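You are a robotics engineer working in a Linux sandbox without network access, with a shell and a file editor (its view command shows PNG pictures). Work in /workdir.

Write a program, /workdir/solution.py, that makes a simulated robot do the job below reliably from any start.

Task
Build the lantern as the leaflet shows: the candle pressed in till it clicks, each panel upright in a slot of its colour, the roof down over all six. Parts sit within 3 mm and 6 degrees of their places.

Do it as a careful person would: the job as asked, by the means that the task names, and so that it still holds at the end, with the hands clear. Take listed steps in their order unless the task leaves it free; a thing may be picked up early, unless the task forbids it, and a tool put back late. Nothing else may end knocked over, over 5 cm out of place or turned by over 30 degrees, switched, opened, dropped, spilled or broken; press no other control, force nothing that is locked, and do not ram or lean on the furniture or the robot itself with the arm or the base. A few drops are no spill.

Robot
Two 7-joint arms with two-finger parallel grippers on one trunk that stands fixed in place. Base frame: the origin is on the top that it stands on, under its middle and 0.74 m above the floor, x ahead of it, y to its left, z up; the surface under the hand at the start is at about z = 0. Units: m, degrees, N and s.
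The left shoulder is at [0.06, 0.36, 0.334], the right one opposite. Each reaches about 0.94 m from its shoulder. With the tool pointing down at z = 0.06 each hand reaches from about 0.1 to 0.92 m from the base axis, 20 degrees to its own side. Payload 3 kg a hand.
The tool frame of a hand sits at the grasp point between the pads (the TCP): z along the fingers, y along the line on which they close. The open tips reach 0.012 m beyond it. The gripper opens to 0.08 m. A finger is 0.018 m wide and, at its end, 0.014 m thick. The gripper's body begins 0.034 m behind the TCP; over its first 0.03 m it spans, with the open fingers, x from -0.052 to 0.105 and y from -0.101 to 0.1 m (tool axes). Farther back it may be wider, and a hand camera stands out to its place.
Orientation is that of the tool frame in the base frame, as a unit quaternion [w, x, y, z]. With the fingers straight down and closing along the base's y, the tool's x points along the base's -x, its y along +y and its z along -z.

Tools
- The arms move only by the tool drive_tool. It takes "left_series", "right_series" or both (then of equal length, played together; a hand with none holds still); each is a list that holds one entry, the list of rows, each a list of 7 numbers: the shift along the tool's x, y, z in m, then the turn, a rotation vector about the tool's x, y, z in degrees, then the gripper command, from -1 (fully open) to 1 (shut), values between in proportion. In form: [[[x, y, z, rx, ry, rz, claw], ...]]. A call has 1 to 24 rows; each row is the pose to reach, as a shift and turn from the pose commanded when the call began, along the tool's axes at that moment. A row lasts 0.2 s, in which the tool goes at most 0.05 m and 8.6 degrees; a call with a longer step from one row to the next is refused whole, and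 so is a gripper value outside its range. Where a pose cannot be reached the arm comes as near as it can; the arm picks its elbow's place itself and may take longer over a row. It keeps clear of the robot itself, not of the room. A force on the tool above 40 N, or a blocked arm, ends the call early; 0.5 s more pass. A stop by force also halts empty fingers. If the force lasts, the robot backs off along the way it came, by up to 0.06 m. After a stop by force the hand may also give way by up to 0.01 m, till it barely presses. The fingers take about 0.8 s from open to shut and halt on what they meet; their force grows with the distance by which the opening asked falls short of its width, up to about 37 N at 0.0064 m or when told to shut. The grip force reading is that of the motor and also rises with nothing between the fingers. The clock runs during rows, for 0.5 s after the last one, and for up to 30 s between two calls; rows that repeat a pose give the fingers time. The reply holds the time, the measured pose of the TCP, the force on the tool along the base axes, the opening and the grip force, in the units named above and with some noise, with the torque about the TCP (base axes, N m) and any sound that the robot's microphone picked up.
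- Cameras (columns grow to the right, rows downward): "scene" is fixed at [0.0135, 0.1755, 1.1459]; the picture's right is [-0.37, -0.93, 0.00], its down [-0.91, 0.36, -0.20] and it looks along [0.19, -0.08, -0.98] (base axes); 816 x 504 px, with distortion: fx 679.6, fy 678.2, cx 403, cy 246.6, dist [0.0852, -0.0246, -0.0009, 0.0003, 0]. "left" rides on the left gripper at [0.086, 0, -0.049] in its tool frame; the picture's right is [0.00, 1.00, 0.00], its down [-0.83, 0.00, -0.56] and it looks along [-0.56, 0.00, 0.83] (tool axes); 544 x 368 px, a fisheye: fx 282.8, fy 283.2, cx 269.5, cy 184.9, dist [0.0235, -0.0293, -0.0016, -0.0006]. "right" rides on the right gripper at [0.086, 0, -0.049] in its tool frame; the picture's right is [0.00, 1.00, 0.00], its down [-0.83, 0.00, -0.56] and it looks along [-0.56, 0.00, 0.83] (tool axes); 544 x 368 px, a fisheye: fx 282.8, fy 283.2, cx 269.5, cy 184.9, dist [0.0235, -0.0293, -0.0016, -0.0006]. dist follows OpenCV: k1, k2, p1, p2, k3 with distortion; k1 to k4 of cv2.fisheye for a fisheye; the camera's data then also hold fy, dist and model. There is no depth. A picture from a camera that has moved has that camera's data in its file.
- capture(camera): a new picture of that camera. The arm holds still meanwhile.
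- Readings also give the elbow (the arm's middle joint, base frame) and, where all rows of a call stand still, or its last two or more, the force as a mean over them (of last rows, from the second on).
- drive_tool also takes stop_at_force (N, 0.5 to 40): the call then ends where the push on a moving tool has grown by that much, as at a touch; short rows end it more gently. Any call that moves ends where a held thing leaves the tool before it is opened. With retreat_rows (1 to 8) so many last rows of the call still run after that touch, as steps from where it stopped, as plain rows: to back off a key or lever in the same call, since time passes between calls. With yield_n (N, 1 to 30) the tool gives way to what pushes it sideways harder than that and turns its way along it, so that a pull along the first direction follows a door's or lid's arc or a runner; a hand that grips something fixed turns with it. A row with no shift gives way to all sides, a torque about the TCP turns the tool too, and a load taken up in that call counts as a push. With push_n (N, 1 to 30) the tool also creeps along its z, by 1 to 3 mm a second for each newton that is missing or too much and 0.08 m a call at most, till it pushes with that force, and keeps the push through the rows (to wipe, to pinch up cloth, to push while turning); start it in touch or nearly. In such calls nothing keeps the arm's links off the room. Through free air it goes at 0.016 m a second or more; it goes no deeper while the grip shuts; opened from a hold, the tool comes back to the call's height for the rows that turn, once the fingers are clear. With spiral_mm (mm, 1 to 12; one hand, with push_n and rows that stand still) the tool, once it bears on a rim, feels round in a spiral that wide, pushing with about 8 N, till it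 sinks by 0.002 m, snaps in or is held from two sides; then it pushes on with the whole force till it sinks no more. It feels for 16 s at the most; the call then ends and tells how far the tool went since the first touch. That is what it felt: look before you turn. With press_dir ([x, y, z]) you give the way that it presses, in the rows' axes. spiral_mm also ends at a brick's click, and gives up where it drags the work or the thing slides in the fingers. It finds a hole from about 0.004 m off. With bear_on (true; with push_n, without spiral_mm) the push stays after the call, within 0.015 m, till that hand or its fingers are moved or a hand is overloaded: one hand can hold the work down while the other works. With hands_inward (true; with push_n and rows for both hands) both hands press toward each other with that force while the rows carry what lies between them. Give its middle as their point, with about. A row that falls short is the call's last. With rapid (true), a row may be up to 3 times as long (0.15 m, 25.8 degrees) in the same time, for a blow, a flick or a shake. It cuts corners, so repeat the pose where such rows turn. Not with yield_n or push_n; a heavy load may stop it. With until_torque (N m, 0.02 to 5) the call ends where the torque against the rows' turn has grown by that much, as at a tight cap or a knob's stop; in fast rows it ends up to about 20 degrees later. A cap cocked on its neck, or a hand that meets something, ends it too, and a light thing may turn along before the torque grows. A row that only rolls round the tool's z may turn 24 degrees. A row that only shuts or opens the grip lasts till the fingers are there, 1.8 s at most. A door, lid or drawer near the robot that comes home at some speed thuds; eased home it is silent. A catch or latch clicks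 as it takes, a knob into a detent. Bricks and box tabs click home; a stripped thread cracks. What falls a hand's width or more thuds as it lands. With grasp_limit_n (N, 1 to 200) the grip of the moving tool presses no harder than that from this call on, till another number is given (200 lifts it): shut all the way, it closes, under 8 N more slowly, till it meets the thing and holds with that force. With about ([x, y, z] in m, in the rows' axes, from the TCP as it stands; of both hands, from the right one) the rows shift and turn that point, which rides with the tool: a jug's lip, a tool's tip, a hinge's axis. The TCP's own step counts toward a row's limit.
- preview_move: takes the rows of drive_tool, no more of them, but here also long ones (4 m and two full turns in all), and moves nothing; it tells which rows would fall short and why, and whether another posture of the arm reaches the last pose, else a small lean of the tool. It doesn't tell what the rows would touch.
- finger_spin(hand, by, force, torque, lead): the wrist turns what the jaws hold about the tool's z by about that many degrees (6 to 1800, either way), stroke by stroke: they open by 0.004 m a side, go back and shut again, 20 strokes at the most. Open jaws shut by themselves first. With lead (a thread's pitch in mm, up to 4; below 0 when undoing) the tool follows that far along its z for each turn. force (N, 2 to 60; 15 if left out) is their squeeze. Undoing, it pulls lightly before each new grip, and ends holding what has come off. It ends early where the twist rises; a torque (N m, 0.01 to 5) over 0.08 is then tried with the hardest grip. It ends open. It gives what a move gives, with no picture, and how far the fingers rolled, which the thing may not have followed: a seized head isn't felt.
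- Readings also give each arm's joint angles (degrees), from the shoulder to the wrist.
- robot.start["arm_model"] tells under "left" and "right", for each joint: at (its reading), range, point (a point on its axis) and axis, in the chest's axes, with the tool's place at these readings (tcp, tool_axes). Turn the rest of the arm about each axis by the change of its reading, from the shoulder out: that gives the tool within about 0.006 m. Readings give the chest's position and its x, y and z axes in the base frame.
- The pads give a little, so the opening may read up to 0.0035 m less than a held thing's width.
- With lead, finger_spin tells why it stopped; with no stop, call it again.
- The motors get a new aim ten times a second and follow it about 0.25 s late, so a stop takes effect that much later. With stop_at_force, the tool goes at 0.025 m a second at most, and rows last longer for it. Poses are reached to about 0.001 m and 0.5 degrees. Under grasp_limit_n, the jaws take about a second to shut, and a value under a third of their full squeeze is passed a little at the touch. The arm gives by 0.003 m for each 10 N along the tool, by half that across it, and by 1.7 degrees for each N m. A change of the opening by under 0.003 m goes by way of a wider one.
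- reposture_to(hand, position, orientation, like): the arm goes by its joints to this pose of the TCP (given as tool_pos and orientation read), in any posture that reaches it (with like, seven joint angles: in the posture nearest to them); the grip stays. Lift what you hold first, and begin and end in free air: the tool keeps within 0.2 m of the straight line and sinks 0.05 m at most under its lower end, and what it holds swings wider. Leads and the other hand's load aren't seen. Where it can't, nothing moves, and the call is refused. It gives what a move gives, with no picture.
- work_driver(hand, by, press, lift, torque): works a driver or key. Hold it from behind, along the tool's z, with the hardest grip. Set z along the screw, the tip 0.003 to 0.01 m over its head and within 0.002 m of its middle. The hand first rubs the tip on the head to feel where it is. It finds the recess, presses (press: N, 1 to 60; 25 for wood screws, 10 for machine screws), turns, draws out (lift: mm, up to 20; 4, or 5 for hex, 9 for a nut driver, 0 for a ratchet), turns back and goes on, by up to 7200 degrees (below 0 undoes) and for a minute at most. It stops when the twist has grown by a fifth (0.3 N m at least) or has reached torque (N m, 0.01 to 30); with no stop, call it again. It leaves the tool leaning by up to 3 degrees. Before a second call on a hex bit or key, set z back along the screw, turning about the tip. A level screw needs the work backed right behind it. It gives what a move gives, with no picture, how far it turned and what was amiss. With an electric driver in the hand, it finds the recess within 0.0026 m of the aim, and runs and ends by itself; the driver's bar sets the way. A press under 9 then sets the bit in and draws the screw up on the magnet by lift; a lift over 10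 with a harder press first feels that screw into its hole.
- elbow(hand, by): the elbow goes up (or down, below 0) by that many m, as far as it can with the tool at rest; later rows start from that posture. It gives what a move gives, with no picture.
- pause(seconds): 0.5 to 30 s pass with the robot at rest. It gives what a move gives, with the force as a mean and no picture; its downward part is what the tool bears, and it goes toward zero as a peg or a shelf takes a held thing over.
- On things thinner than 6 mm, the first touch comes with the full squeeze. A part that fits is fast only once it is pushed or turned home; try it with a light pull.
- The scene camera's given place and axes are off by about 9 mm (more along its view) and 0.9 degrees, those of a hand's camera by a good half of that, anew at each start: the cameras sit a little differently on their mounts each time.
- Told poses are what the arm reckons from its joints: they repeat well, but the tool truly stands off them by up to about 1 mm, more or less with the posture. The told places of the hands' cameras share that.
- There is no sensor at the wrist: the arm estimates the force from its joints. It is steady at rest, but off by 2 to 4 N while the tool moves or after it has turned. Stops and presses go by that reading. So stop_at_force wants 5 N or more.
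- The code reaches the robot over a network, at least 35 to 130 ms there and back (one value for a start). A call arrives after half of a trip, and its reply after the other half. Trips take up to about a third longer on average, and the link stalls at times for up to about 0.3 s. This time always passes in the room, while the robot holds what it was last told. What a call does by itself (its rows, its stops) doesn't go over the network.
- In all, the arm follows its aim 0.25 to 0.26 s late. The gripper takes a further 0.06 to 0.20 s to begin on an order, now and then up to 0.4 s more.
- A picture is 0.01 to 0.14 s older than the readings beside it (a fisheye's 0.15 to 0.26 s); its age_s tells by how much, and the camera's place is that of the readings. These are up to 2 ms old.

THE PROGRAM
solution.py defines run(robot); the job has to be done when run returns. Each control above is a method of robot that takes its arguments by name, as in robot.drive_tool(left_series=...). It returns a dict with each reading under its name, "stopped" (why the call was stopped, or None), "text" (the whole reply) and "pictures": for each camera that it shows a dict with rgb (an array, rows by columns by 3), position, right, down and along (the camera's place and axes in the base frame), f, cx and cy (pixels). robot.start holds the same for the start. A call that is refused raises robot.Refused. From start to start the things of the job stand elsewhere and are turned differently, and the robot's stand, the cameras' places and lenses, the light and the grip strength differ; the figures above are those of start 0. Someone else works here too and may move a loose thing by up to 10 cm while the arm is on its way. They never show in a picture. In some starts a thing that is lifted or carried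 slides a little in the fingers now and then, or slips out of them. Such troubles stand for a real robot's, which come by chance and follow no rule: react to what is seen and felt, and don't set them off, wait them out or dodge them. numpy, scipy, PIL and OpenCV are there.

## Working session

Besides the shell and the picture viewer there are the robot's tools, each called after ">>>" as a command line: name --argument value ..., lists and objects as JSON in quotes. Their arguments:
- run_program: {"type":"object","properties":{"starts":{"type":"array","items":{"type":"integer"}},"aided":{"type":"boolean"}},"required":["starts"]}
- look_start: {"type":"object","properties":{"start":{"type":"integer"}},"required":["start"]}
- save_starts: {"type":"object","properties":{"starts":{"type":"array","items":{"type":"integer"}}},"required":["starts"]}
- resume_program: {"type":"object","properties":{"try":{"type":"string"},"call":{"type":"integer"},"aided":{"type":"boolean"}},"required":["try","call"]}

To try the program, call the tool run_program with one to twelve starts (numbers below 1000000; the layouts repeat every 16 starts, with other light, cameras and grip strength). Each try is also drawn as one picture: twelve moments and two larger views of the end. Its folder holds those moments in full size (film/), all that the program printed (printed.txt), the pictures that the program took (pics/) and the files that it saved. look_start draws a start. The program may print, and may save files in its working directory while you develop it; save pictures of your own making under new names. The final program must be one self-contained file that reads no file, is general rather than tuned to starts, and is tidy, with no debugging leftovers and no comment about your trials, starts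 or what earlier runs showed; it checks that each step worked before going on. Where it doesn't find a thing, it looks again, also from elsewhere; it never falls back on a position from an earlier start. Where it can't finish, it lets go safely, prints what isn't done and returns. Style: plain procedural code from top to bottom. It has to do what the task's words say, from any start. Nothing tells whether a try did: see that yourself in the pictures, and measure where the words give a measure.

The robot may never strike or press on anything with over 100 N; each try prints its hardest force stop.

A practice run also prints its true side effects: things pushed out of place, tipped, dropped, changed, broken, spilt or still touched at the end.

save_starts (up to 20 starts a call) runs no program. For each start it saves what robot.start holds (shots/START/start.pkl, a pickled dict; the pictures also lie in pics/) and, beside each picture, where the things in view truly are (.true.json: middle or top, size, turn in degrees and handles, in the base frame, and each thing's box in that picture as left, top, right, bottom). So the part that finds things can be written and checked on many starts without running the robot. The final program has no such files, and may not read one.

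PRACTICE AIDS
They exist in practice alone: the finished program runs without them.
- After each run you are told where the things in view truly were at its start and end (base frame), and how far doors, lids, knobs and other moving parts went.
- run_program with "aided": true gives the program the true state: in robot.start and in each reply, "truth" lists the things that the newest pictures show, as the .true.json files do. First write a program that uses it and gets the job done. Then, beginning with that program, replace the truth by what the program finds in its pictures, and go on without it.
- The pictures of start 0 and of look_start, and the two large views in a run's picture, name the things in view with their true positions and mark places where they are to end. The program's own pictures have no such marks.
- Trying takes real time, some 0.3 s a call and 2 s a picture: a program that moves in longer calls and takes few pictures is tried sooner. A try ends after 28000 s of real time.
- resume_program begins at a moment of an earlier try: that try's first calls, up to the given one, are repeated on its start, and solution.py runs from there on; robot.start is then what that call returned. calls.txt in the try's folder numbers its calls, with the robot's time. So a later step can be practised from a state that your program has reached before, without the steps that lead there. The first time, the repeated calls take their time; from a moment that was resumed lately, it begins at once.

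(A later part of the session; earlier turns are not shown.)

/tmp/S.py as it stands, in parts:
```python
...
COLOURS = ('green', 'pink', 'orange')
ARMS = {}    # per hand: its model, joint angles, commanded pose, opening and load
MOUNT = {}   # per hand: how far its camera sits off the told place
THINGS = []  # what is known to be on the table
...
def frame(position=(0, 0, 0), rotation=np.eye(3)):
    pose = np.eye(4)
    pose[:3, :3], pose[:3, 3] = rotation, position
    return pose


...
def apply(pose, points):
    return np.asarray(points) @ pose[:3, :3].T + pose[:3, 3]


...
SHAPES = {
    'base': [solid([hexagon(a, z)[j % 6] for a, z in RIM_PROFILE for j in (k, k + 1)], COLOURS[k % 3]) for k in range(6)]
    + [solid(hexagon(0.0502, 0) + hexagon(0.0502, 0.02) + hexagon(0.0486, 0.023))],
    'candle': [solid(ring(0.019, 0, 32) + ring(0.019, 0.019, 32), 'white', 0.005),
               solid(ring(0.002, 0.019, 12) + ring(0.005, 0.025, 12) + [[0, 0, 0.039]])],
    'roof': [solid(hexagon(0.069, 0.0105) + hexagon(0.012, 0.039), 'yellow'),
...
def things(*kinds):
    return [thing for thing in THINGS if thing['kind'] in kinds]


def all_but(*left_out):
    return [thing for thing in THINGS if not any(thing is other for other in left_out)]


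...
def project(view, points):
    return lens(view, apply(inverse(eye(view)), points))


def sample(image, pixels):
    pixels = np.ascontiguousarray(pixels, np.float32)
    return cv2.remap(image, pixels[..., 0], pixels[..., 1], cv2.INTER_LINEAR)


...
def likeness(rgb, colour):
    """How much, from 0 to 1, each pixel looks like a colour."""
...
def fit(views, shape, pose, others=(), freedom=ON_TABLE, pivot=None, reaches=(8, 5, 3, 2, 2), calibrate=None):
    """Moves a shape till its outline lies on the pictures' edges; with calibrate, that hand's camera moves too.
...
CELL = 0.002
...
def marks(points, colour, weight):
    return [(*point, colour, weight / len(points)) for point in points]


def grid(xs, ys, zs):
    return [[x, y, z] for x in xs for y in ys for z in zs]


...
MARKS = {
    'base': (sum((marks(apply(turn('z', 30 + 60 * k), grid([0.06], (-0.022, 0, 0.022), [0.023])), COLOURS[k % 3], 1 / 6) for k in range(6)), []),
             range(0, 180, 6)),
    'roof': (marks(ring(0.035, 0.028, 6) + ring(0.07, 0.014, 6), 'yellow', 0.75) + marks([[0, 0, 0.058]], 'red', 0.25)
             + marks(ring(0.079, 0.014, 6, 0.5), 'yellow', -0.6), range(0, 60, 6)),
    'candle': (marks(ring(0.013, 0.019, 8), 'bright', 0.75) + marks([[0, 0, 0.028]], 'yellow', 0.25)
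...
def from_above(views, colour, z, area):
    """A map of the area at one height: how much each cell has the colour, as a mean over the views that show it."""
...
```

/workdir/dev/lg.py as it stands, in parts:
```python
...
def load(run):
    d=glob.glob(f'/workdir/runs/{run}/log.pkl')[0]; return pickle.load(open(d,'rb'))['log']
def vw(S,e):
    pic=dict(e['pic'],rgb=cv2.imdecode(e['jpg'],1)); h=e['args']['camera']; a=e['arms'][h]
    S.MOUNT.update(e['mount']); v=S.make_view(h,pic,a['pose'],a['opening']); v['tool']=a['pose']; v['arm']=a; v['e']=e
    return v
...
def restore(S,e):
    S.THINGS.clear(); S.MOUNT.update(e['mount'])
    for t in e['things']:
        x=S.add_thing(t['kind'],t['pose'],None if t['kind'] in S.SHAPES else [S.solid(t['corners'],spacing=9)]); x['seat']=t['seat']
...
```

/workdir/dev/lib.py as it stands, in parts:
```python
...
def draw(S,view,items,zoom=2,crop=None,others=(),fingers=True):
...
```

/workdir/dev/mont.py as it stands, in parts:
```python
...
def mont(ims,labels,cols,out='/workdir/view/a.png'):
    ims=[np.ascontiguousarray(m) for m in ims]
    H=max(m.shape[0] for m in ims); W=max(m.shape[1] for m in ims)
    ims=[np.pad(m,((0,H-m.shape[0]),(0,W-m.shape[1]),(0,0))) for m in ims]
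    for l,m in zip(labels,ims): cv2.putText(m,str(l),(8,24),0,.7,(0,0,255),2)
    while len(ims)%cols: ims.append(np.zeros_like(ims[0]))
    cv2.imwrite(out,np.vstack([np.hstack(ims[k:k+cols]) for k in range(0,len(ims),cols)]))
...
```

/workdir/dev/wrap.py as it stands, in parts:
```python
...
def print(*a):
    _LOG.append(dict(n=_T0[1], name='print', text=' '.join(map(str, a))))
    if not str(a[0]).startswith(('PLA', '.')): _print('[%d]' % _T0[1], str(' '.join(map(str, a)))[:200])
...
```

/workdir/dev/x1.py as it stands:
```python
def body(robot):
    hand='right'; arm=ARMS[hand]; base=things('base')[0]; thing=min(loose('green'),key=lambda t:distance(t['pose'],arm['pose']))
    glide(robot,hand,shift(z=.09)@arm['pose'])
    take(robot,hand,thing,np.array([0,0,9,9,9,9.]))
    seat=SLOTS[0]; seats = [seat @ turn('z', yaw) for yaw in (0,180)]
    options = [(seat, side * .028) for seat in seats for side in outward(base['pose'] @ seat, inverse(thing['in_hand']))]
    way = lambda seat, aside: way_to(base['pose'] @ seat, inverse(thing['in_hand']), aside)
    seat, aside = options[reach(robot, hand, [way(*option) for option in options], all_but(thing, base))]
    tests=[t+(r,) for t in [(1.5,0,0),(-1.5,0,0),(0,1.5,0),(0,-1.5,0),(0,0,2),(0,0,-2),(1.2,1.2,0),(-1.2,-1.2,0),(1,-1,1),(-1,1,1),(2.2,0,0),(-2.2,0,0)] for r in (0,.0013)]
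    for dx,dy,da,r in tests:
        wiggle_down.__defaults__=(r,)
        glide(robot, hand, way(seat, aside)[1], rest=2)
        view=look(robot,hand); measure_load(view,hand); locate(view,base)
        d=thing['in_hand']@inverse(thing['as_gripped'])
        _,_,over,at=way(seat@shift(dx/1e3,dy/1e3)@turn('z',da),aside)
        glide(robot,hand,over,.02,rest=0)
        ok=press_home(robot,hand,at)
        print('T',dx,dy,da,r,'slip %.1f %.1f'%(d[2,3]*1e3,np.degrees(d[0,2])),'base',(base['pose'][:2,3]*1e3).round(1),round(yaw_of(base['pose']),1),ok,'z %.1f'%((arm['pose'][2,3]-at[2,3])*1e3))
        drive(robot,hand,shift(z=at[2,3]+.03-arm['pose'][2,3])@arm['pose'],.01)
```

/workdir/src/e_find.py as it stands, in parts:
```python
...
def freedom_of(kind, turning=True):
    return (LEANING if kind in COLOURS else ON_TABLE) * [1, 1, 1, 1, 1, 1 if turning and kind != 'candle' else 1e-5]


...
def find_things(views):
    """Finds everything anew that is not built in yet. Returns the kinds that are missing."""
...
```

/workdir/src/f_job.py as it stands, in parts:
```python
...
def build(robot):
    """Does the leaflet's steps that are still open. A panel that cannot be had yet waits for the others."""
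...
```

View /workdir/view/a.png

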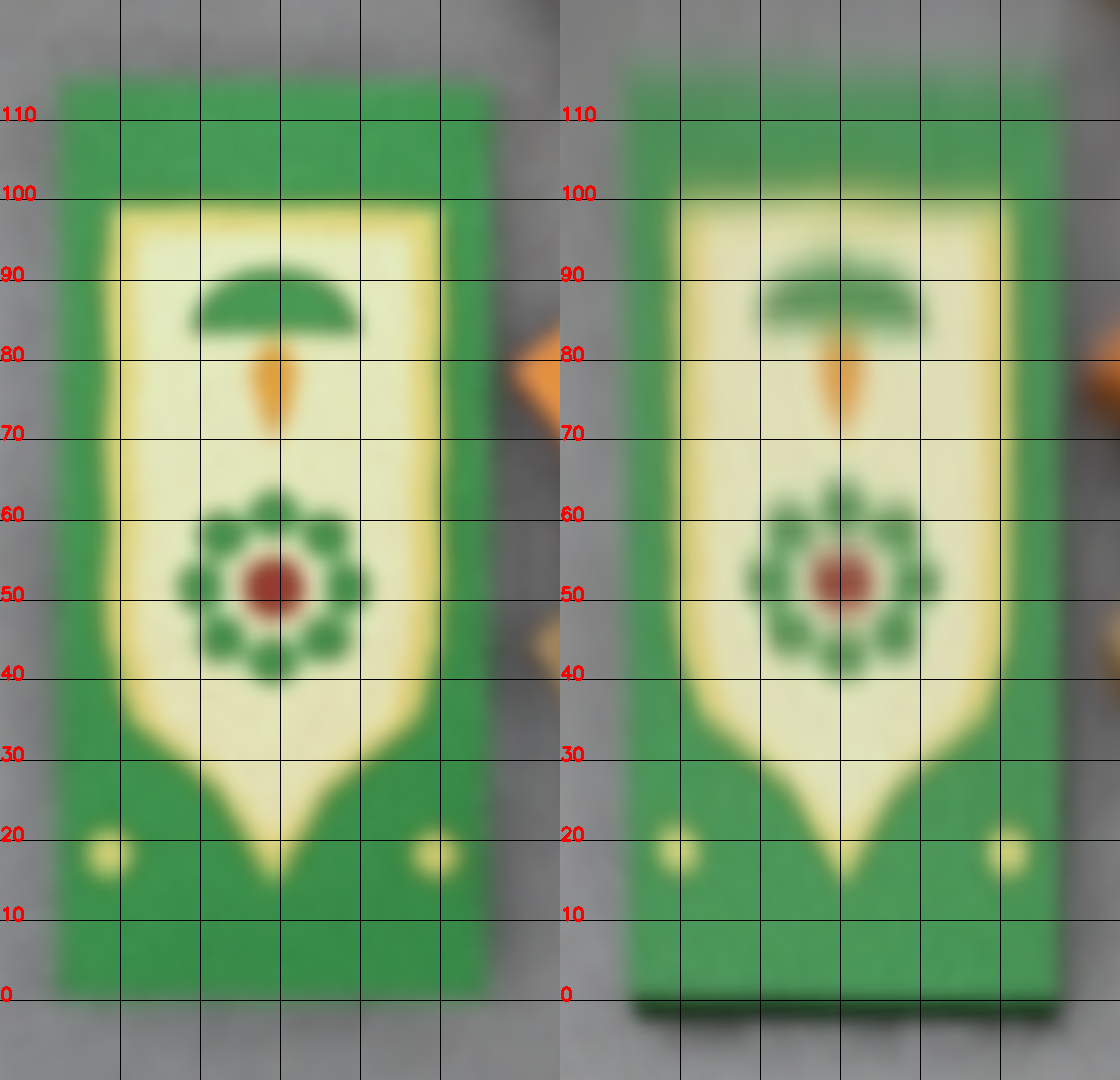

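```bash
cd /workdir/dev; cat > /tmp/fallen.py <<'E'

# Marks that tell a panel's pose however it lies: its frame, the shoulders of its arch and its lamp, but not its window nor the ground around.
PRINTED = {colour: marks(grid((-0.024, 0.024), [0], np.linspace(0.006, 0.109, 6)) + grid((-0.011, 0.011), [0], (0.007, 0.094, 0.108))
                         + [[0, 0, 0.028]], colour, 1)
           + marks(grid((-0.014, 0.014), [0], (0.021, 0.045, 0.075)) + [[0, 0, 0.086]], colour, -0.6)
           + marks(grid((-0.034, 0.034), [0], (0.015, 0.058, 0.1)) + grid((-0.015, 0.015), [0], (-0.007, 0.122)), colour, -0.6)
           for colour in COLOURS}
WORK_AREA = (0.03, 0.56, -0.62, 0.56)


def middle_of(kind):
    corners = np.vstack([part['corners'] for part in SHAPES[kind]])
    return (corners.min(0) + corners.max(0)) / 2


def without_known(view, colour):
    """A view in which the leaflet and what is known to have that colour are blacked out."""
    image = view['image'].copy()
    for thing in THINGS:
        for part in thing['shape']:
            if part['colour'] == colour or thing['kind'] == 'leaflet':
                outline = cv2.convexHull(project(view, apply(thing['pose'], part['edges'][:, 0])).astype(np.int32))
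                cv2.polylines(cv2.fillConvexPoly(image, outline, 0), [outline], True, 0, 3)
    return dict(view, image=image)


def scatter_search(views, kind, point, spread):
    """The pose near a point, turned any way, at which the views show most of a part's marks, and its score."""
    points = PRINTED.get(kind) or MARKS[kind][0]
    places, middle = np.array([mark[:3] for mark in points]), middle_of(kind)
    corners = np.vstack([part['corners'] for part in SHAPES[kind]]) - middle
    weights = {colour: np.array([weight * (c == colour) for *_, c, weight in points]) for colour in {mark[3] for mark in points}}
    likes = [{colour: likeness(view['image'], colour) for colour in weights} for view in views]
    random = np.random.default_rng(0)
    turns, centres = Rotation.random(4000, random), random.normal(point, spread, (4000, 3))
    for scale in np.geomspace(1, 0.12, 12):
        rotations = turns.as_matrix()
        centres[:, 2] = np.maximum(centres[:, 2], -(rotations[:, 2] @ corners.T).min(1))
        world = (places - middle) @ rotations.transpose(0, 2, 1) + centres[:, None]
        scores = np.zeros(len(centres))
        for view, like in zip(views, likes):
            pixels = project(view, world)
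            scores += sum(sample(cv2.GaussianBlur(like[colour], (0, 0), 0.5 + 4 * scale), pixels) @ weight for colour, weight in weights.items())
        order = np.argsort(-scores)
        pose = frame(centres[order[0]], rotations[order[0]]) @ frame(-middle)
        parents = np.tile(order[:150], 10)
        flips = Rotation.from_rotvec(np.outer(random.random(1500) < 0.15, [np.pi, 0, 0]))
        turns = Rotation.from_rotvec(random.normal(0, 0.25 * scale, (1500, 3))) * turns[parents] * flips
        centres = random.normal(centres[parents], 0.008 * scale)
    return pose, scores.max() / len(views)


def rough_pose(views, kind):
    """Where the table shows most of a part's colour that nothing known accounts for."""
    colour = MARKS[kind][0][0][3]
    views, heights = [without_known(view, colour) for view in views], (0.008, 0.028, 0.058, 0.1, 0.135)
    maps = np.array([cv2.GaussianBlur(from_above(views, colour, z, WORK_AREA), (0, 0), 10) for z in heights])
    found = []
    for _ in range(3):
        k, i, j = np.unravel_index(maps.argmax(), maps.shape)
        found.append(scatter_search(views, kind, [WORK_AREA[0] + i * CELL, WORK_AREA[2] + j * CELL, heights[k]], 0.015))
        maps[:, max(i - 35, 0):i + 36, max(j - 35, 0):j + 36] = 0
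    return max(found, key=lambda option: option[1])
E
cat > g5.py <<'E'
from lg import *
import time
S=build('abcde'); exec(open('/tmp/fallen.py').read(),S.__dict__)
ims=[];lab=[]
for s in map(int,sys.argv[1:]):
    L=load(f'019_start{s}')
    fl=[e for e in L if e['name']=='print' and e['text'].startswith('.fallen')]
    caps=[e for e in L if e['name']=='capture']
    far=[e for e in caps if e['n']<=fl[0]['n']][-12:][:6]
    for f in fl:
        kind=f['text'].split()[1]; kind='roof' if kind=='lantern' else kind
        c=np.array(eval(f['text'][f['text'].index('['):f['text'].index(']')+1]))
        restore(S,far[0]); S.THINGS[:]=[t for t in S.THINGS if t['kind']!='unknown']
        views=[vw(S,e) for e in far]; t0=time.time()
        P,sc=S.rough_pose(views,kind); t1=time.time()
        near=[vw(S,e) for e in caps if e['n']>f['n']][:3]; col=S.MARKS[kind][0][0][3]
        Q,sc2=S.scatter_search([S.without_known(v,col) for v in near],kind,S.apply(P,S.middle_of(kind)),.01); t2=time.time()
        F,sh=S.fit(near,S.SHAPES[kind],Q,[t for t in S.THINGS if t['kind']!='carton'],np.array([.01]*3+[.1]*3),reaches=(6,4,3,2,2))
        err=lambda T:((S.apply(T,S.middle_of(kind))-c)*1e3).round(0)
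        print(s,f['text'][8:],'far',err(P),round(sc,2),'near',err(Q),round(sc2,2),'fit',err(F),sh.round(2),'tilt %.0f normal %.0f'%(np.degrees(np.arccos(F[2,2])),np.degrees(np.arccos(abs(F[2,1])))),'%.1f %.1f'%(t1-t0,t2-t1),flush=True)
        im=draw(S,near[0],[(S.SHAPES[kind],F)],fingers=False); top=(S.project(near[0],S.apply(F,[[0,0,.108 if kind!='roof' else .068]]))[0]*2).astype(int); cv2.circle(im,tuple(top.tolist()),7,(255,0,0),-1)
        m=(S.project(near[0],c[None])[0]*2).astype(int).clip([200,200],[888,536]); ims.append(im[m[1]-200:m[1]+200,m[0]-200:m[0]+200]); lab.append(f'{s} {kind}')
mont(ims,lab,5)
E
OMP_NUM_THREADS=1 python g5.py 2 3 6 11 12 13
```

```text
2 orange panel [0.292, 0.239, 0.063] 8 far [  8. -10.   2.] 0.19 near [2. 1. 1.] 0.74 fit [ 1.  1. -2.] [0.78 0.85 0.45] tilt 8 normal 82 1.8 0.5
2 pink panel [0.348, 0.069, 0.013] 79 far [ 0. -1. -0.] 0.83 near [1. 1. 3.] 0.98 fit [0. 1. 1.] [0.64 0.97 0.97] tilt 79 normal 11 2.2 0.3
3 pink panel [0.355, 0.014, 0.033] 90 far [ 13. -54.  26.] 0.19 near [ 23. -29.  36.] 0.26 fit [ 25. -29.  40.] [0.06 0.08 0.33] tilt 141 normal 75 1.7 0.4
3 orange panel [0.331, -0.044, 0.027] 90 far [  8. -59.  26.] 0.18 near [  2. -51.  36.] 0.29 fit [  2. -52.  36.] [0.38 0.15 0.09] tilt 156 normal 69 1.7 0.4
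3 green panel [0.299, 0.061, 0.006] 90 far [ 0. -1.  1.] 0.83 near [ 1. -1.  3.] 0.88 fit [ 0. -1.  0.] [0.99 0.66 1.  ] tilt 90 normal 9 1.7 0.4
3 lantern roof [0.291, -0.34, 0.045] 11 far [ 3. -2.  1.] 0.79 near [-0. -2. -3.] 1.0 fit [-0. -1.  7.] [1.   0.81 0.99] tilt 11 normal 79 1.7 0.2
6 pink panel [0.36, -0.045, 0.005] 90 far [-1. -1.  3.] 0.77 near [-2.  1.  2.] 0.87 fit [-0. -0.  0.] [1.   0.86 0.72] tilt 90 normal 6 1.8 0.3
6 orange panel [0.178, 0.164, 0.005] 90 far [ 0. -2.  3.] 0.7 near [ 0. -1.  1.] 0.75 fit [-0. -2.  1.] [1.   0.67 0.87] tilt 90 normal 5 2.0 0.3
11 orange panel [0.368, 0.257, 0.014] 90 far [-1.  1.  1.] 0.47 near [-1.  0.  2.] 0.64 fit [-1.  1.  0.] [0.71 0.46 0.4 ] tilt 90 normal 27 1.7 0.4
11 green panel [0.347, 0.352, 0.002] 90 far [-1.  2.  1.] 0.57 near [1. 2. 4.] 0.97 fit [-0.  1.  0.] [0.88 0.97 0.99] tilt 90 normal 0 1.7 0.4
11 pink panel [0.359, 0.173, 0.014] 90 far [-2.  1. -0.] 0.74 near [-1. -0.  4.] 0.86 fit [-1.  0.  0.] [0.75 0.63 0.97] tilt 88 normal 28 1.9 0.5
11 lantern roof [0.304, -0.29, 0.041] 6 far [3. 1. 2.] 0.8 near [-1.  3. -1.] 1.0 fit [ 0. -1.  6.] [0.97 0.78 0.84] tilt 6 normal 84 1.7 0.2
12 pink panel [0.322, -0.058, 0.002] 90 far [ 2. -1.  3.] 0.57 near [ 2. -1.  2.] 0.71 fit [ 1. -1.  0.] [0.71 0.68 0.7 ] tilt 90 normal 0 1.8 0.4
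12 green panel [0.309, -0.001, 0.006] 89 far [ 2. -0.  1.] 0.72 near [1. 1. 2.] 0.98 fit [ 1.  0. -1.] [0.96 0.87 0.96] tilt 88 normal 5 1.9 0.3
12 orange panel [0.377, 0.045, 0.025] 90 far [ 1. -0. -0.] 0.8 near [ 1. -1.  1.] 0.97 fit [-0. -0.  0.] [0.74 0.75 0.91] tilt 91 normal 2 1.9 0.3
13 pink panel [0.259, -0.219, 0.018] 75 far [-35.  69.  -3.] 0.75 near [-35.  67.  -3.] 0.98 fit [-34.  67.  -4.] [0.74 1.   0.69] tilt 85 normal 15 1.9 0.5
13 orange panel [0.32, 0.211, 0.006] 90 far [-0.  0.  2.] 0.56 near [-1. -0.  4.] 0.65 fit [ 0. -1.  2.] [0.5  0.45 0.55] tilt 90 normal 8 1.9 0.4
13 green panel [0.348, 0.171, 0.017] 85 far [ 1. -0.  2.] 0.71 near [-0. -2.  3.] 0.82 fit [ 0. -0.  2.] [0.97 0.84 1.  ] tilt 85 normal 17 2.2 0.4
13 pink panel [0.225, -0.152, 0.014] 84 far [-1.  2.  1.] 0.75 near [-2.  0.  1.] 0.98 fit [-1.  0.  0.] [0.94 0.64 0.89] tilt 84 normal 16 2.2 0.3
```

View /workdir/view/a.png

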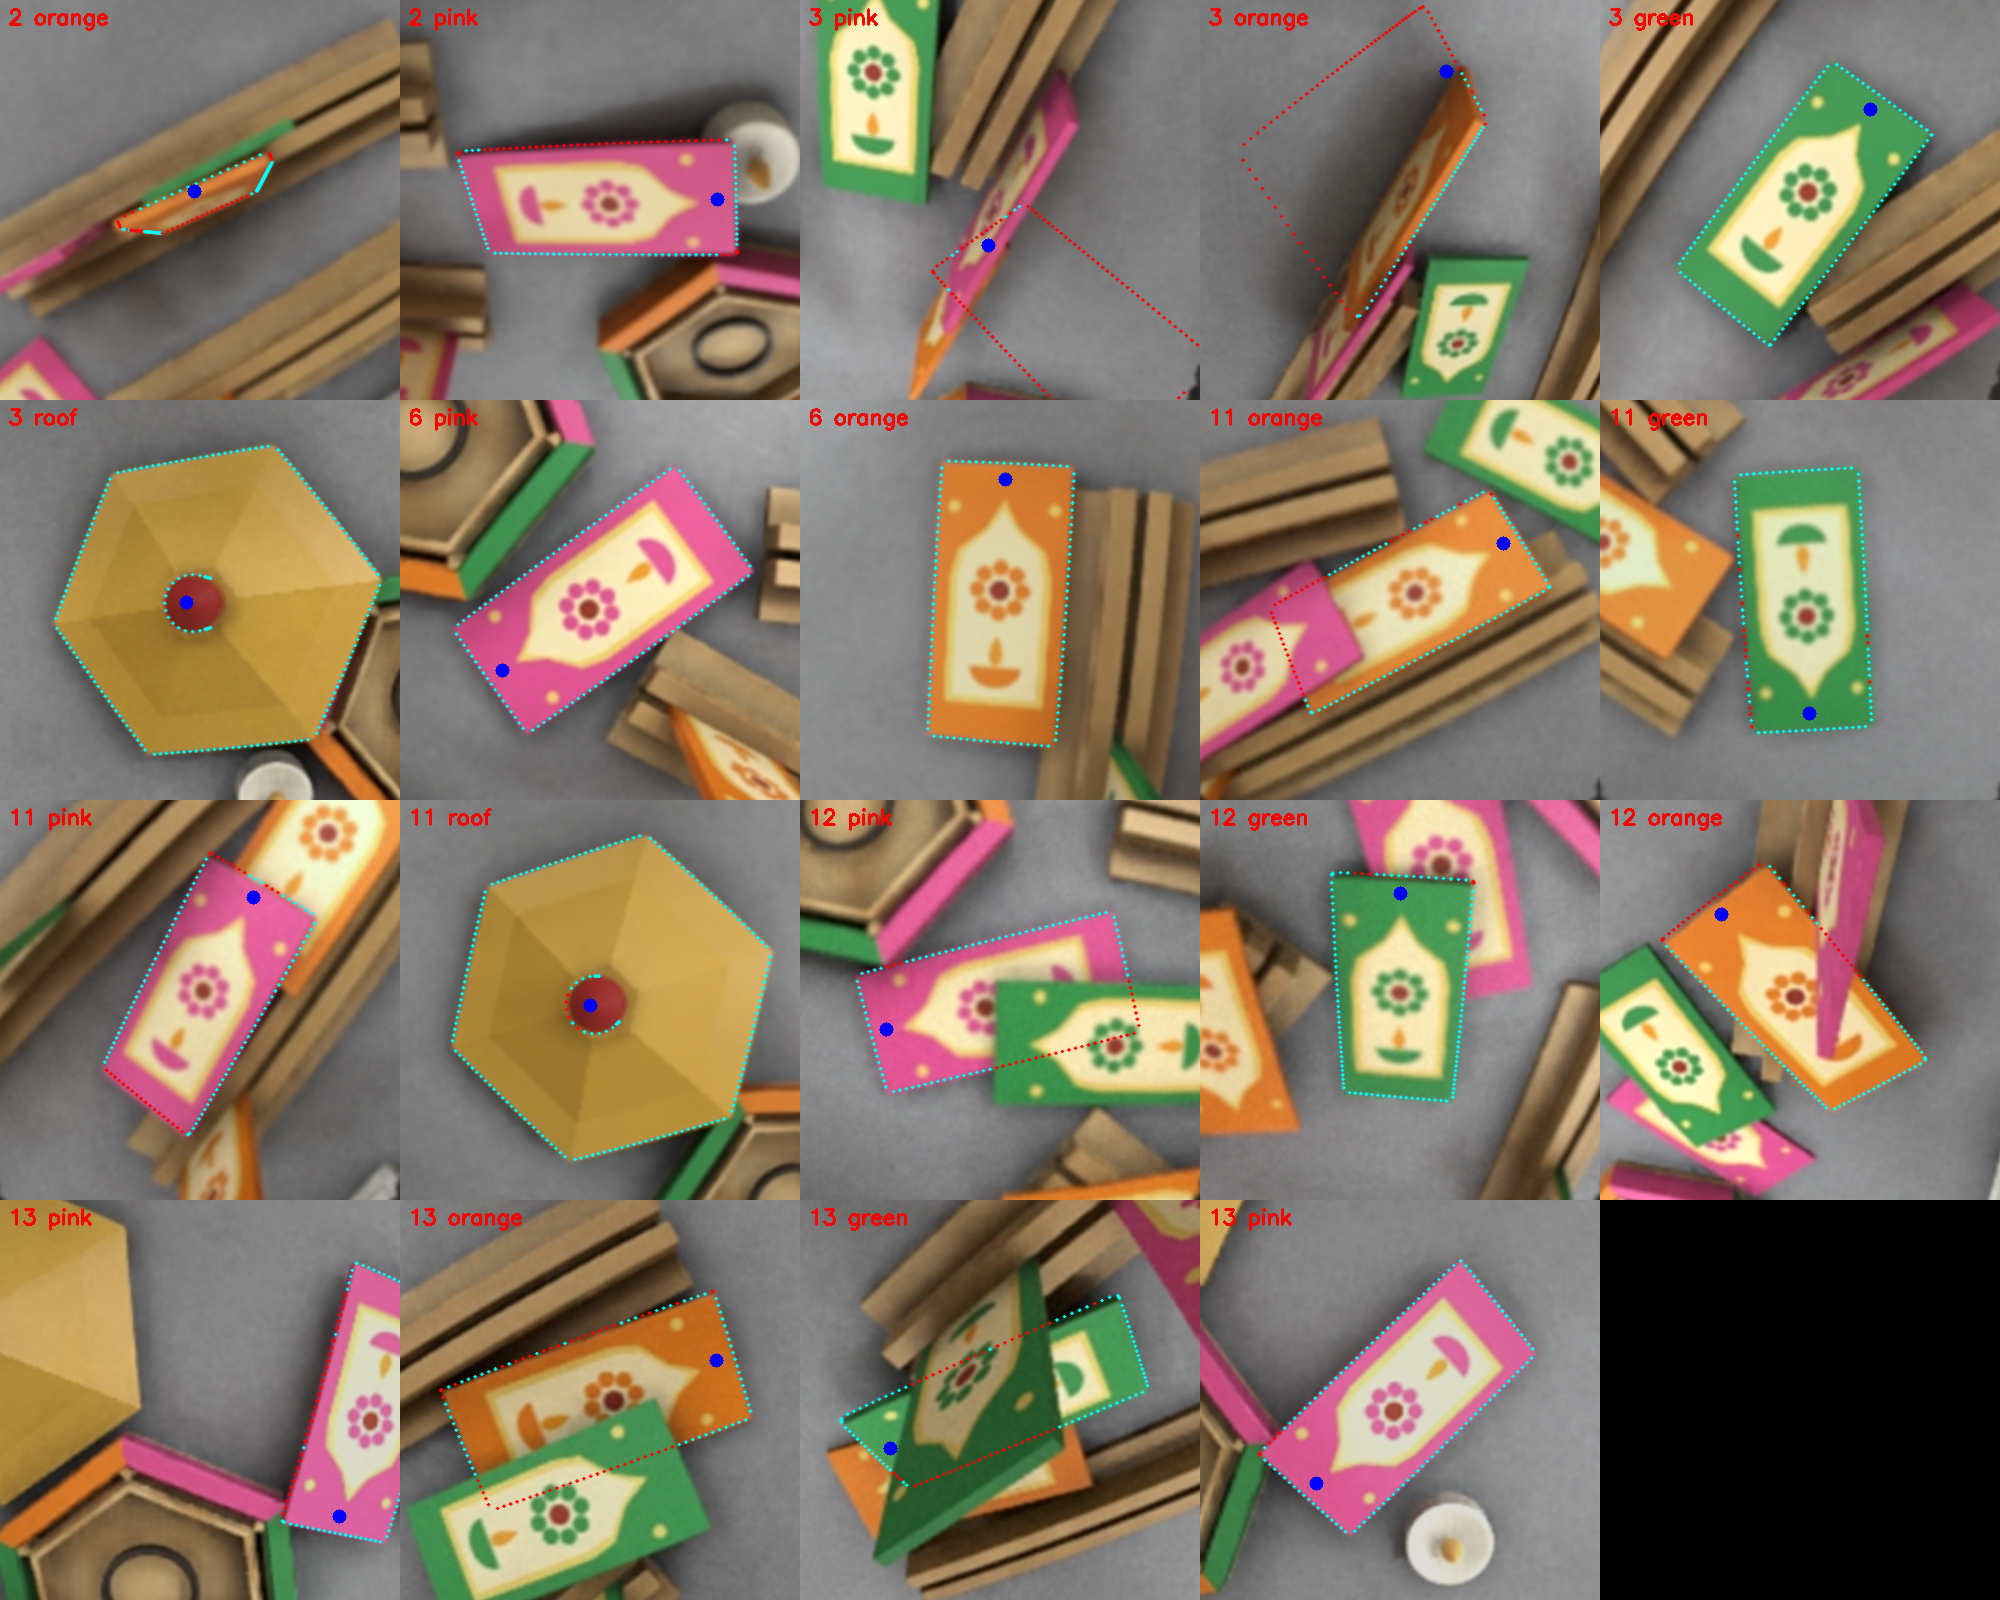

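```bash
cd /workdir/dev; cp /tmp/fallen.py /tmp/fallen0.py; python - <<'E'
s=open('/tmp/fallen.py').read()
s=s.replace("Rotation.random(4000, random), random.normal(point, spread, (4000, 3))","Rotation.random(20000, random), random.normal(point, spread, (20000, 3))")
s=s.replace("np.tile(order[:150], 10)","np.tile(order[:300], 10)").replace("1500","3000").replace("0.5 + 4 * scale","0.5 + 2 * scale")
open('/tmp/fallen.py','w').write(s)
E
OMP_NUM_THREADS=1 python g5.py 3 2
```

```text
3 pink panel [0.355, 0.014, 0.033] 90 far [-22.   9.  24.] 0.28 near [-1.  1.  2.] 0.63 fit [ 0. -0.  1.] [0.72 0.77 0.49] tilt 90 normal 90 3.3 1.3
3 orange panel [0.331, -0.044, 0.027] 90 far [  3. -57.  30.] 0.2 near [  8. -56.  41.] 0.3 fit [  6. -56.  40.] [0.05 0.28 0.14] tilt 126 normal 44 4.1 0.7
3 green panel [0.299, 0.061, 0.006] 90 far [ 1. -1.  2.] 0.88 near [ 0. -0.  3.] 0.9 fit [ 0. -1.  0.] [0.99 0.66 1.  ] tilt 90 normal 9 3.0 0.6
3 lantern roof [0.291, -0.34, 0.045] 11 far [4. 0. 1.] 0.79 near [ 0. -3. -3.] 1.0 fit [-0. -1.  7.] [0.99 0.8  0.99] tilt 11 normal 84 2.5 0.4
2 orange panel [0.292, 0.239, 0.063] 8 far [19. 15. 17.] 0.17 near [ 1.  0. -3.] 0.76 fit [ 0.  1. -2.] [0.58 0.85 0.68] tilt 8 normal 82 3.3 0.7
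2 pink panel [0.348, 0.069, 0.013] 79 far [0. 1. 0.] 0.87 near [0. 2. 2.] 0.98 fit [0. 1. 1.] [0.64 0.97 0.97] tilt 79 normal 11 3.1 0.6
```

```bash
cd /workdir/dev; sed -i "s/Q,sc2=S.scatter_search(.*; t2=/Q,sc2=S.rough_pose(near,kind); t2=/" g5.py; OMP_NUM_THREADS=1 python g5.py 3 2 11 13
```

```text
3 pink panel [0.355, 0.014, 0.033] 90 far [-22.   9.  24.] 0.28 near [-14.   6.  -0.] 0.34 fit [-20.   8.  14.] [0.33 0.34 0.07] tilt 92 normal 16 3.3 2.2
3 orange panel [0.331, -0.044, 0.027] 90 far [  3. -57.  30.] 0.2 near [-18.  13.  32.] 0.33 fit [-19.  10.  36.] [0.19 0.22 0.31] tilt 90 normal 29 3.1 2.1
3 green panel [0.299, 0.061, 0.006] 90 far [ 1. -1.  2.] 0.88 near [-0.  1.  3.] 0.9 fit [ 0. -1.  0.] [0.99 0.66 1.  ] tilt 90 normal 9 3.3 2.0
3 lantern roof [0.291, -0.34, 0.045] 11 far [4. 0. 1.] 0.79 near [ 0. -2. -4.] 1.0 fit [-0. -1.  7.] [1.   0.81 0.99] tilt 11 normal 79 2.2 1.4
2 orange panel [0.292, 0.239, 0.063] 8 far [19. 15. 17.] 0.17 near [2. 0. 2.] 0.76 fit [1. 0. 1.] [0.69 0.77 0.36] tilt 8 normal 82 2.9 1.9
2 pink panel [0.348, 0.069, 0.013] 79 far [0. 1. 0.] 0.87 near [1. 2. 3.] 0.98 fit [0. 1. 1.] [0.64 0.97 0.98] tilt 79 normal 11 3.3 1.7
11 orange panel [0.368, 0.257, 0.014] 90 far [-1.  3.  1.] 0.49 near [0. 1. 4.] 0.67 fit [-1.  1.  0.] [0.7  0.46 0.4 ] tilt 90 normal 27 2.8 2.1
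11 green panel [0.347, 0.352, 0.002] 90 far [-2.  1.  2.] 0.6 near [-1.  1.  1.] 0.99 fit [-0.  1.  0.] [0.86 0.97 0.99] tilt 90 normal 0 3.1 2.0
11 pink panel [0.359, 0.173, 0.014] 90 far [-3.  2. -1.] 0.78 near [-2.  2.  3.] 0.88 fit [-1.  0.  0.] [0.76 0.63 0.95] tilt 88 normal 28 3.0 1.9
11 lantern roof [0.304, -0.29, 0.041] 6 far [3. 0. 2.] 0.81 near [-1.  2.  1.] 1.0 fit [ 0. -1.  6.] [0.97 0.79 0.84] tilt 6 normal 88 2.3 1.5
13 pink panel [0.259, -0.219, 0.018] 75 far [-36.  68.  -3.] 0.78 near [-33.  67.  -1.] 0.99 fit [-34.  67.  -4.] [0.74 1.   0.69] tilt 84 normal 15 3.0 2.0
13 orange panel [0.32, 0.211, 0.006] 90 far [0. 1. 1.] 0.58 near [-1.  1.  3.] 0.66 fit [ 0. -1.  2.] [0.5  0.45 0.56] tilt 90 normal 8 3.1 2.0
13 green panel [0.348, 0.171, 0.017] 85 far [1. 1. 1.] 0.74 near [-0. -3.  4.] 0.82 fit [ 0. -0.  2.] [0.97 0.85 1.  ] tilt 85 normal 17 3.0 2.0
13 pink panel [0.225, -0.152, 0.014] 84 far [-2.  1.  1.] 0.78 near [-3.  0.  1.] 0.98 fit [-1.  0.  0.] [0.94 0.64 0.89] tilt 84 normal 16 3.2 1.9
```

```bash
cd /workdir/dev; cat > /tmp/exp.py <<'E'
import sys; sys.path.insert(0,'/workdir/dev')
from lg import *
import time
from scipy.spatial.transform import Rotation
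S=build('abcde'); exec(open('/tmp/fallen.py').read(),S.__dict__)
def scatter(views, kind, point, spread, seed, N0, K, M, G, dil, blur, neg0, end=0.12):
    points = S.PRINTED.get(kind)
    places, middle = np.array([mark[:3] for mark in points]), S.middle_of(kind)
    corners = np.vstack([part['corners'] for part in S.SHAPES[kind]]) - middle
    w = np.array([m[4] for m in points])
    likes = [S.likeness(view['image'], kind) for view in views]
    random = np.random.default_rng(seed)
    turns, centres = Rotation.random(N0, random), random.normal(point, spread, (N0, 3))
    for scale in np.geomspace(1, end, G):
        rotations = turns.as_matrix()
        centres[:, 2] = np.maximum(centres[:, 2], -(rotations[:, 2] @ corners.T).min(1))
        world = (places - middle) @ rotations.transpose(0, 2, 1) + centres[:, None]
        scores = np.zeros(len(centres))
        for view, like in zip(views, likes):
            pixels = S.project(view, world); k=np.ones((2*int(dil*scale)+1,)*2)
            scores += S.sample(cv2.GaussianBlur(cv2.dilate(like,k), (0, 0), 0.5 + blur * scale), pixels) @ w.clip(0)
            scores += S.sample(cv2.GaussianBlur(like, (0, 0), 0.5 + blur * scale), pixels) @ w.clip(None,0)*(1-neg0*scale)
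        order = np.argsort(-scores)
        pose = S.frame(centres[order[0]], rotations[order[0]]) @ S.frame(-middle)
        parents = np.tile(order[:K], M)
        flips = Rotation.from_rotvec(np.outer(random.random(K*M) < 0.15, [np.pi, 0, 0]))
        turns = Rotation.from_rotvec(random.normal(0, 0.25 * scale, (K*M, 3))) * turns[parents] * flips
        centres = random.normal(centres[parents], 0.008 * scale)
    return pose, scores.max() / len(views)
cases=[]
for s,idx in ((3,0),(3,1),(2,0),(11,0)):
    L=load(f'019_start{s}'); fl=[e for e in L if e['name']=='print' and e['text'].startswith('.fallen')]; f=fl[idx]
    caps=[e for e in L if e['name']=='capture']; kind=f['text'].split()[1]
    c=np.array(eval(f['text'][f['text'].index('['):f['text'].index(']')+1])); near=[e for e in caps if e['n']>f['n']][:3]
    restore(S,near[0]); vs=[S.without_known(vw(S,e),kind) for e in near]; cases.append((kind,c,vs,dict(S.MOUNT)))
    maps=np.array([cv2.GaussianBlur(S.from_above(vs,kind,z,S.WORK_AREA),(0,0),10) for z in (0.008, 0.028, 0.058, 0.1, 0.135)])
    k,i,j=np.unravel_index(maps.argmax(),maps.shape); print(kind,c,'peak',k,S.WORK_AREA[0]+i*.002,S.WORK_AREA[2]+j*.002,maps.max())
for par in [(20000,300,10,12,0,2,0),(20000,300,10,12,8,2,0),(20000,300,10,12,0,2,.8),(20000,300,10,12,0,8,.5),(20000,1000,4,16,0,2,0),(20000,1000,4,16,8,2,0),(20000,1000,4,16,0,5,.8)]:
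    out=[]; t=time.time()
    for kind,c,vs,m in cases:
        S.MOUNT.update(m); ok=0
        for seed in range(6):
            P,sc=scatter(vs,kind,c+np.random.default_rng(seed).normal(0,.015,3),.02,seed,*par)
            ok+=np.linalg.norm(S.apply(P,S.middle_of(kind))-c)<.007 and sc>.5
        out.append(ok)
    print(par,out,round((time.time()-t)/24,1),flush=True)
E
OMP_NUM_THREADS=1 python /tmp/exp.py
```

```text
pink [0.355 0.014 0.033] peak 1 0.376 0.052000000000000046 0.32597047
orange [ 0.331 -0.044  0.027] peak 1 0.31600000000000006 -0.06999999999999995 0.43905616
orange [0.292 0.239 0.063] peak 3 0.28400000000000003 0.242 0.57132274
orange [0.368 0.257 0.014] peak 0 0.372 0.29200000000000004 0.5338077
(20000, 300, 10, 12, 0, 2, 0) [np.int64(5), np.int64(1), np.int64(6), np.int64(6)] 0.6
(20000, 300, 10, 12, 8, 2, 0) [np.int64(6), np.int64(6), np.int64(6), np.int64(6)] 0.6
(20000, 300, 10, 12, 0, 2, 0.8) [np.int64(6), np.int64(6), np.int64(6), np.int64(6)] 0.6
(20000, 300, 10, 12, 0, 8, 0.5) [np.int64(6), np.int64(4), np.int64(6), np.int64(6)] 0.6
(20000, 1000, 4, 16, 0, 2, 0) [np.int64(5), np.int64(0), np.int64(6), np.int64(6)] 1.0
(20000, 1000, 4, 16, 8, 2, 0) [np.int64(6), np.int64(5), np.int64(6), np.int64(6)] 0.9
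(20000, 1000, 4, 16, 0, 5, 0.8) [np.int64(6), np.int64(2), np.int64(6), np.int64(6)] 0.9
```

```bash
cd /workdir/dev; cat > /tmp/a.py <<'E'
import sys; sys.path.insert(0,'/workdir/dev')
from lg import *
from collections import defaultdict
D=defaultdict(list)
for d in sorted(glob.glob('/workdir/runs/01[6-9]*')):
    try: L=load(os.path.basename(d))
    except Exception: continue
    for e in L:
        if e['name']=='fit' and len(e['shares'])>=6 and e['kind'] and e['kind'][0]!='base':
            k=e['kind'][0]; D['panel' if k in('green','pink','orange') else k].append((round(float(np.sort(e['shares'])[-2]),2),os.path.basename(d)[1:],e['n']))
for k,v in D.items(): print(k,len(v),'median',sorted(v)[len(v)//2][0],sorted(v)[:7])
S=build('abcde')
for s in (2,3,6,11,12,13):
    L=load(f'019_start{s}'); fl=[e for e in L if e['name']=='print' and e['text'].startswith('.fallen')]
    far=[e for e in L if e['name']=='capture' and e['n']<=fl[0]['n']][-12:][:6]
    restore(S,far[0]); views=[vw(S,e) for e in far]; S.ARMS.update(far[0]['arms'])
    print(s,'missing',S.find_things(views), [(S.apply(t['pose'],t['hull']['corners']).min(0)[:2].round(2).tolist(),S.apply(t['pose'],t['hull']['corners']).max(0)[:2].round(2).tolist()) for t in S.things('carton')])
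    for t in S.things('roof','candle',*S.COLOURS):
        P,sh=S.fit(views,t['shape'],t['pose'],[o for o in S.all_but(t) if o['kind']!='carton'],S.freedom_of(t['kind']))
        print('   ',t['kind'],P[:3,3].round(3),np.sort(sh)[-2].round(2),end=';')
    print()
E
python /tmp/a.py
```

```text
roof 39 median 0.99 [(0.94, '18_start15', 39), (0.97, '16_start6', 37), (0.98, '16_start10', 73), (0.98, '16_start10', 135), (0.98, '16_start6', 63), (0.99, '16_start1', 52), (0.99, '16_start1', 156)]
holder 78 median 0.57 [(0.03, '16_start10', 135), (0.35, '18_start5', 38), (0.49, '16_start10', 135), (0.51, '19_start3', 37), (0.52, '16_start5', 47), (0.52, '16_start6', 37), (0.53, '18_start0', 119)]
candle 33 median 0.89 [(0.22, '16_start1', 52), (0.68, '16_start5', 72), (0.74, '16_start6', 63), (0.74, '18_start5', 62), (0.76, '16_start5', 47), (0.76, '19_start11', 38), (0.79, '16_start5', 104)]
panel 207 median 0.75 [(0.33, '16_start10', 135), (0.46, '18_start0', 119), (0.49, '18_start0', 119), (0.51, '16_start10', 135), (0.52, '16_start10', 105), (0.52, '16_start10', 167), (0.53, '16_start10', 135)]
2 missing ['green'] [([0.58, 0.46], [0.69, 0.59]), ([0.55, -0.63], [0.7, -0.31])]
    roof [ 0.19  -0.191 -0.   ] 0.99;    candle [ 0.37   0.006 -0.   ] 0.92;    green [0.388 0.345 0.006] 0.57;    pink [0.276 0.166 0.006] 0.57;    pink [0.354 0.032 0.006] 0.27;    orange [0.391 0.174 0.006] 0.72;    orange [0.299 0.238 0.006] 0.6;
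3 missing ['green', 'pink', 'orange'] [([0.58, 0.25], [0.66, 0.42]), ([0.55, -0.74], [0.72, -0.47])]
    roof [ 0.293 -0.334  0.   ] 0.43;    candle [ 0.391 -0.304  0.   ] 0.88;    green [0.428 0.208 0.006] 0.74;    pink [ 0.206 -0.002  0.006] 0.69;    orange [0.221 0.169 0.006] 0.87;
6 missing ['pink', 'orange'] [([0.57, 0.25], [0.71, 0.43]), ([0.55, -0.74], [0.72, -0.46])]
    roof [ 0.376 -0.431  0.   ] 1.0;    candle [ 0.193 -0.17   0.   ] 0.92;    green [0.255 0.116 0.006] 0.74;    green [0.386 0.102 0.006] 0.65;    pink [0.382 0.111 0.006] 0.75;    orange [0.382 0.024 0.006] 0.87;
11 missing ['green'] [([0.55, -0.74], [0.72, -0.41]), ([0.34, 0.13], [0.43, 0.21])]
    roof [ 0.305 -0.289 -0.   ] 0.6;    candle [ 0.156 -0.08   0.   ] 0.71;    green [0.282 0.163 0.006] 0.54;    pink [0.256 0.079 0.006] 0.74;    pink [0.356 0.198 0.006] 0.33;    orange [0.396 0.122 0.006] 0.72;    orange [0.366 0.268 0.006] 0.34;
12 missing ['green', 'orange'] [([0.58, 0.25], [0.67, 0.43]), ([0.55, -0.74], [0.72, -0.47])]
    roof [ 0.255 -0.468  0.   ] 0.99;    candle [ 0.324 -0.243  0.   ] 0.86;    green [0.177 0.059 0.006] 0.6;    pink [0.387 0.121 0.006] 0.78;    pink [ 0.289 -0.079  0.006] 0.37;    orange [0.155 0.14  0.006] 0.91;
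13 missing [] [([0.58, 0.25], [0.72, 0.44]), ([0.54, -0.74], [0.72, -0.47])]
    roof [ 0.281 -0.318  0.   ] 0.99;    candle [ 0.238 -0.088 -0.   ] 0.95;    green [0.391 0.155 0.006] 0.68;    green [0.353 0.183 0.006] 0.28;    pink [0.407 0.071 0.006] 0.8;    pink [ 0.26  -0.144  0.006] 0.25;    orange [ 0.428 -0.011  0.006] 0.96;    orange [0.308 0.207 0.006] 0.14;
```

```bash
cd /workdir/dev; cat > /tmp/a.py <<'E'
import sys; sys.path.insert(0,'/workdir/dev')
from lg import *
for d in sorted(glob.glob('/workdir/runs/01[4-8]*')):
    try: L=load(os.path.basename(d))
    except Exception: continue
    for i,e in enumerate(L):
        if e['name']=='drive_tool' and (e['args'].get('stop_at_force')==15 and len(list(e['args'].values())[0][0])>5 and abs(list(e['args'].values())[0][0][-1][2])<.03) and e['reply']['stopped'] or ('reply' in e and 'heard' in e['reply']['text']):
            h=e['args'].get('hand') or ('left' if 'left_series' in e['args'] else 'right')
            prev=[x for x in L[:i] if 'reply' in x and h+'_tool_pos' in x['reply']][-1]
            print(os.path.basename(d),e['n'],'from',prev['reply'][h+'_tool_pos'][2],'to',e['reply'][h+'_tool_pos'][2],'rel %.1f'%((e['reply'][h+'_tool_pos'][2]-prev['reply'][h+'_tool_pos'][2]+.012)*1e3),[o for o in e['odd'] if 'heard' in o])
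E
python /tmp/a.py
```

```text
016_start1 73 from 0.0407 to 0.0288 rel 0.1 ['heard: snap']
016_start4 135 from 0.0387 to 0.0276 rel 0.9 ['heard: snap']
016_start5 125 from 0.0399 to 0.0288 rel 0.9 ['heard: snap']
016_start6 83 from 0.0376 to 0.0276 rel 2.0 ['heard: snap']
018_start0 54 from 0.0381 to 0.0277 rel 1.6 ['heard: snap']
018_start15 57 from 0.0374 to 0.027 rel 1.6 ['heard: snap']
018_start4 59 from 0.0382 to 0.0272 rel 1.0 ['heard: snap']
018_start5 82 from 0.039 to 0.0274 rel 0.4 ['heard: snap']
018_start8 54 from 0.038 to 0.0271 rel 1.1 ['heard: snap']
018_start9 55 from 0.0383 to 0.0273 rel 1.0 ['heard: snap']
018_start9 251 from 0.0822 to 0.1993 rel 129.1 ['heard: thud']
```

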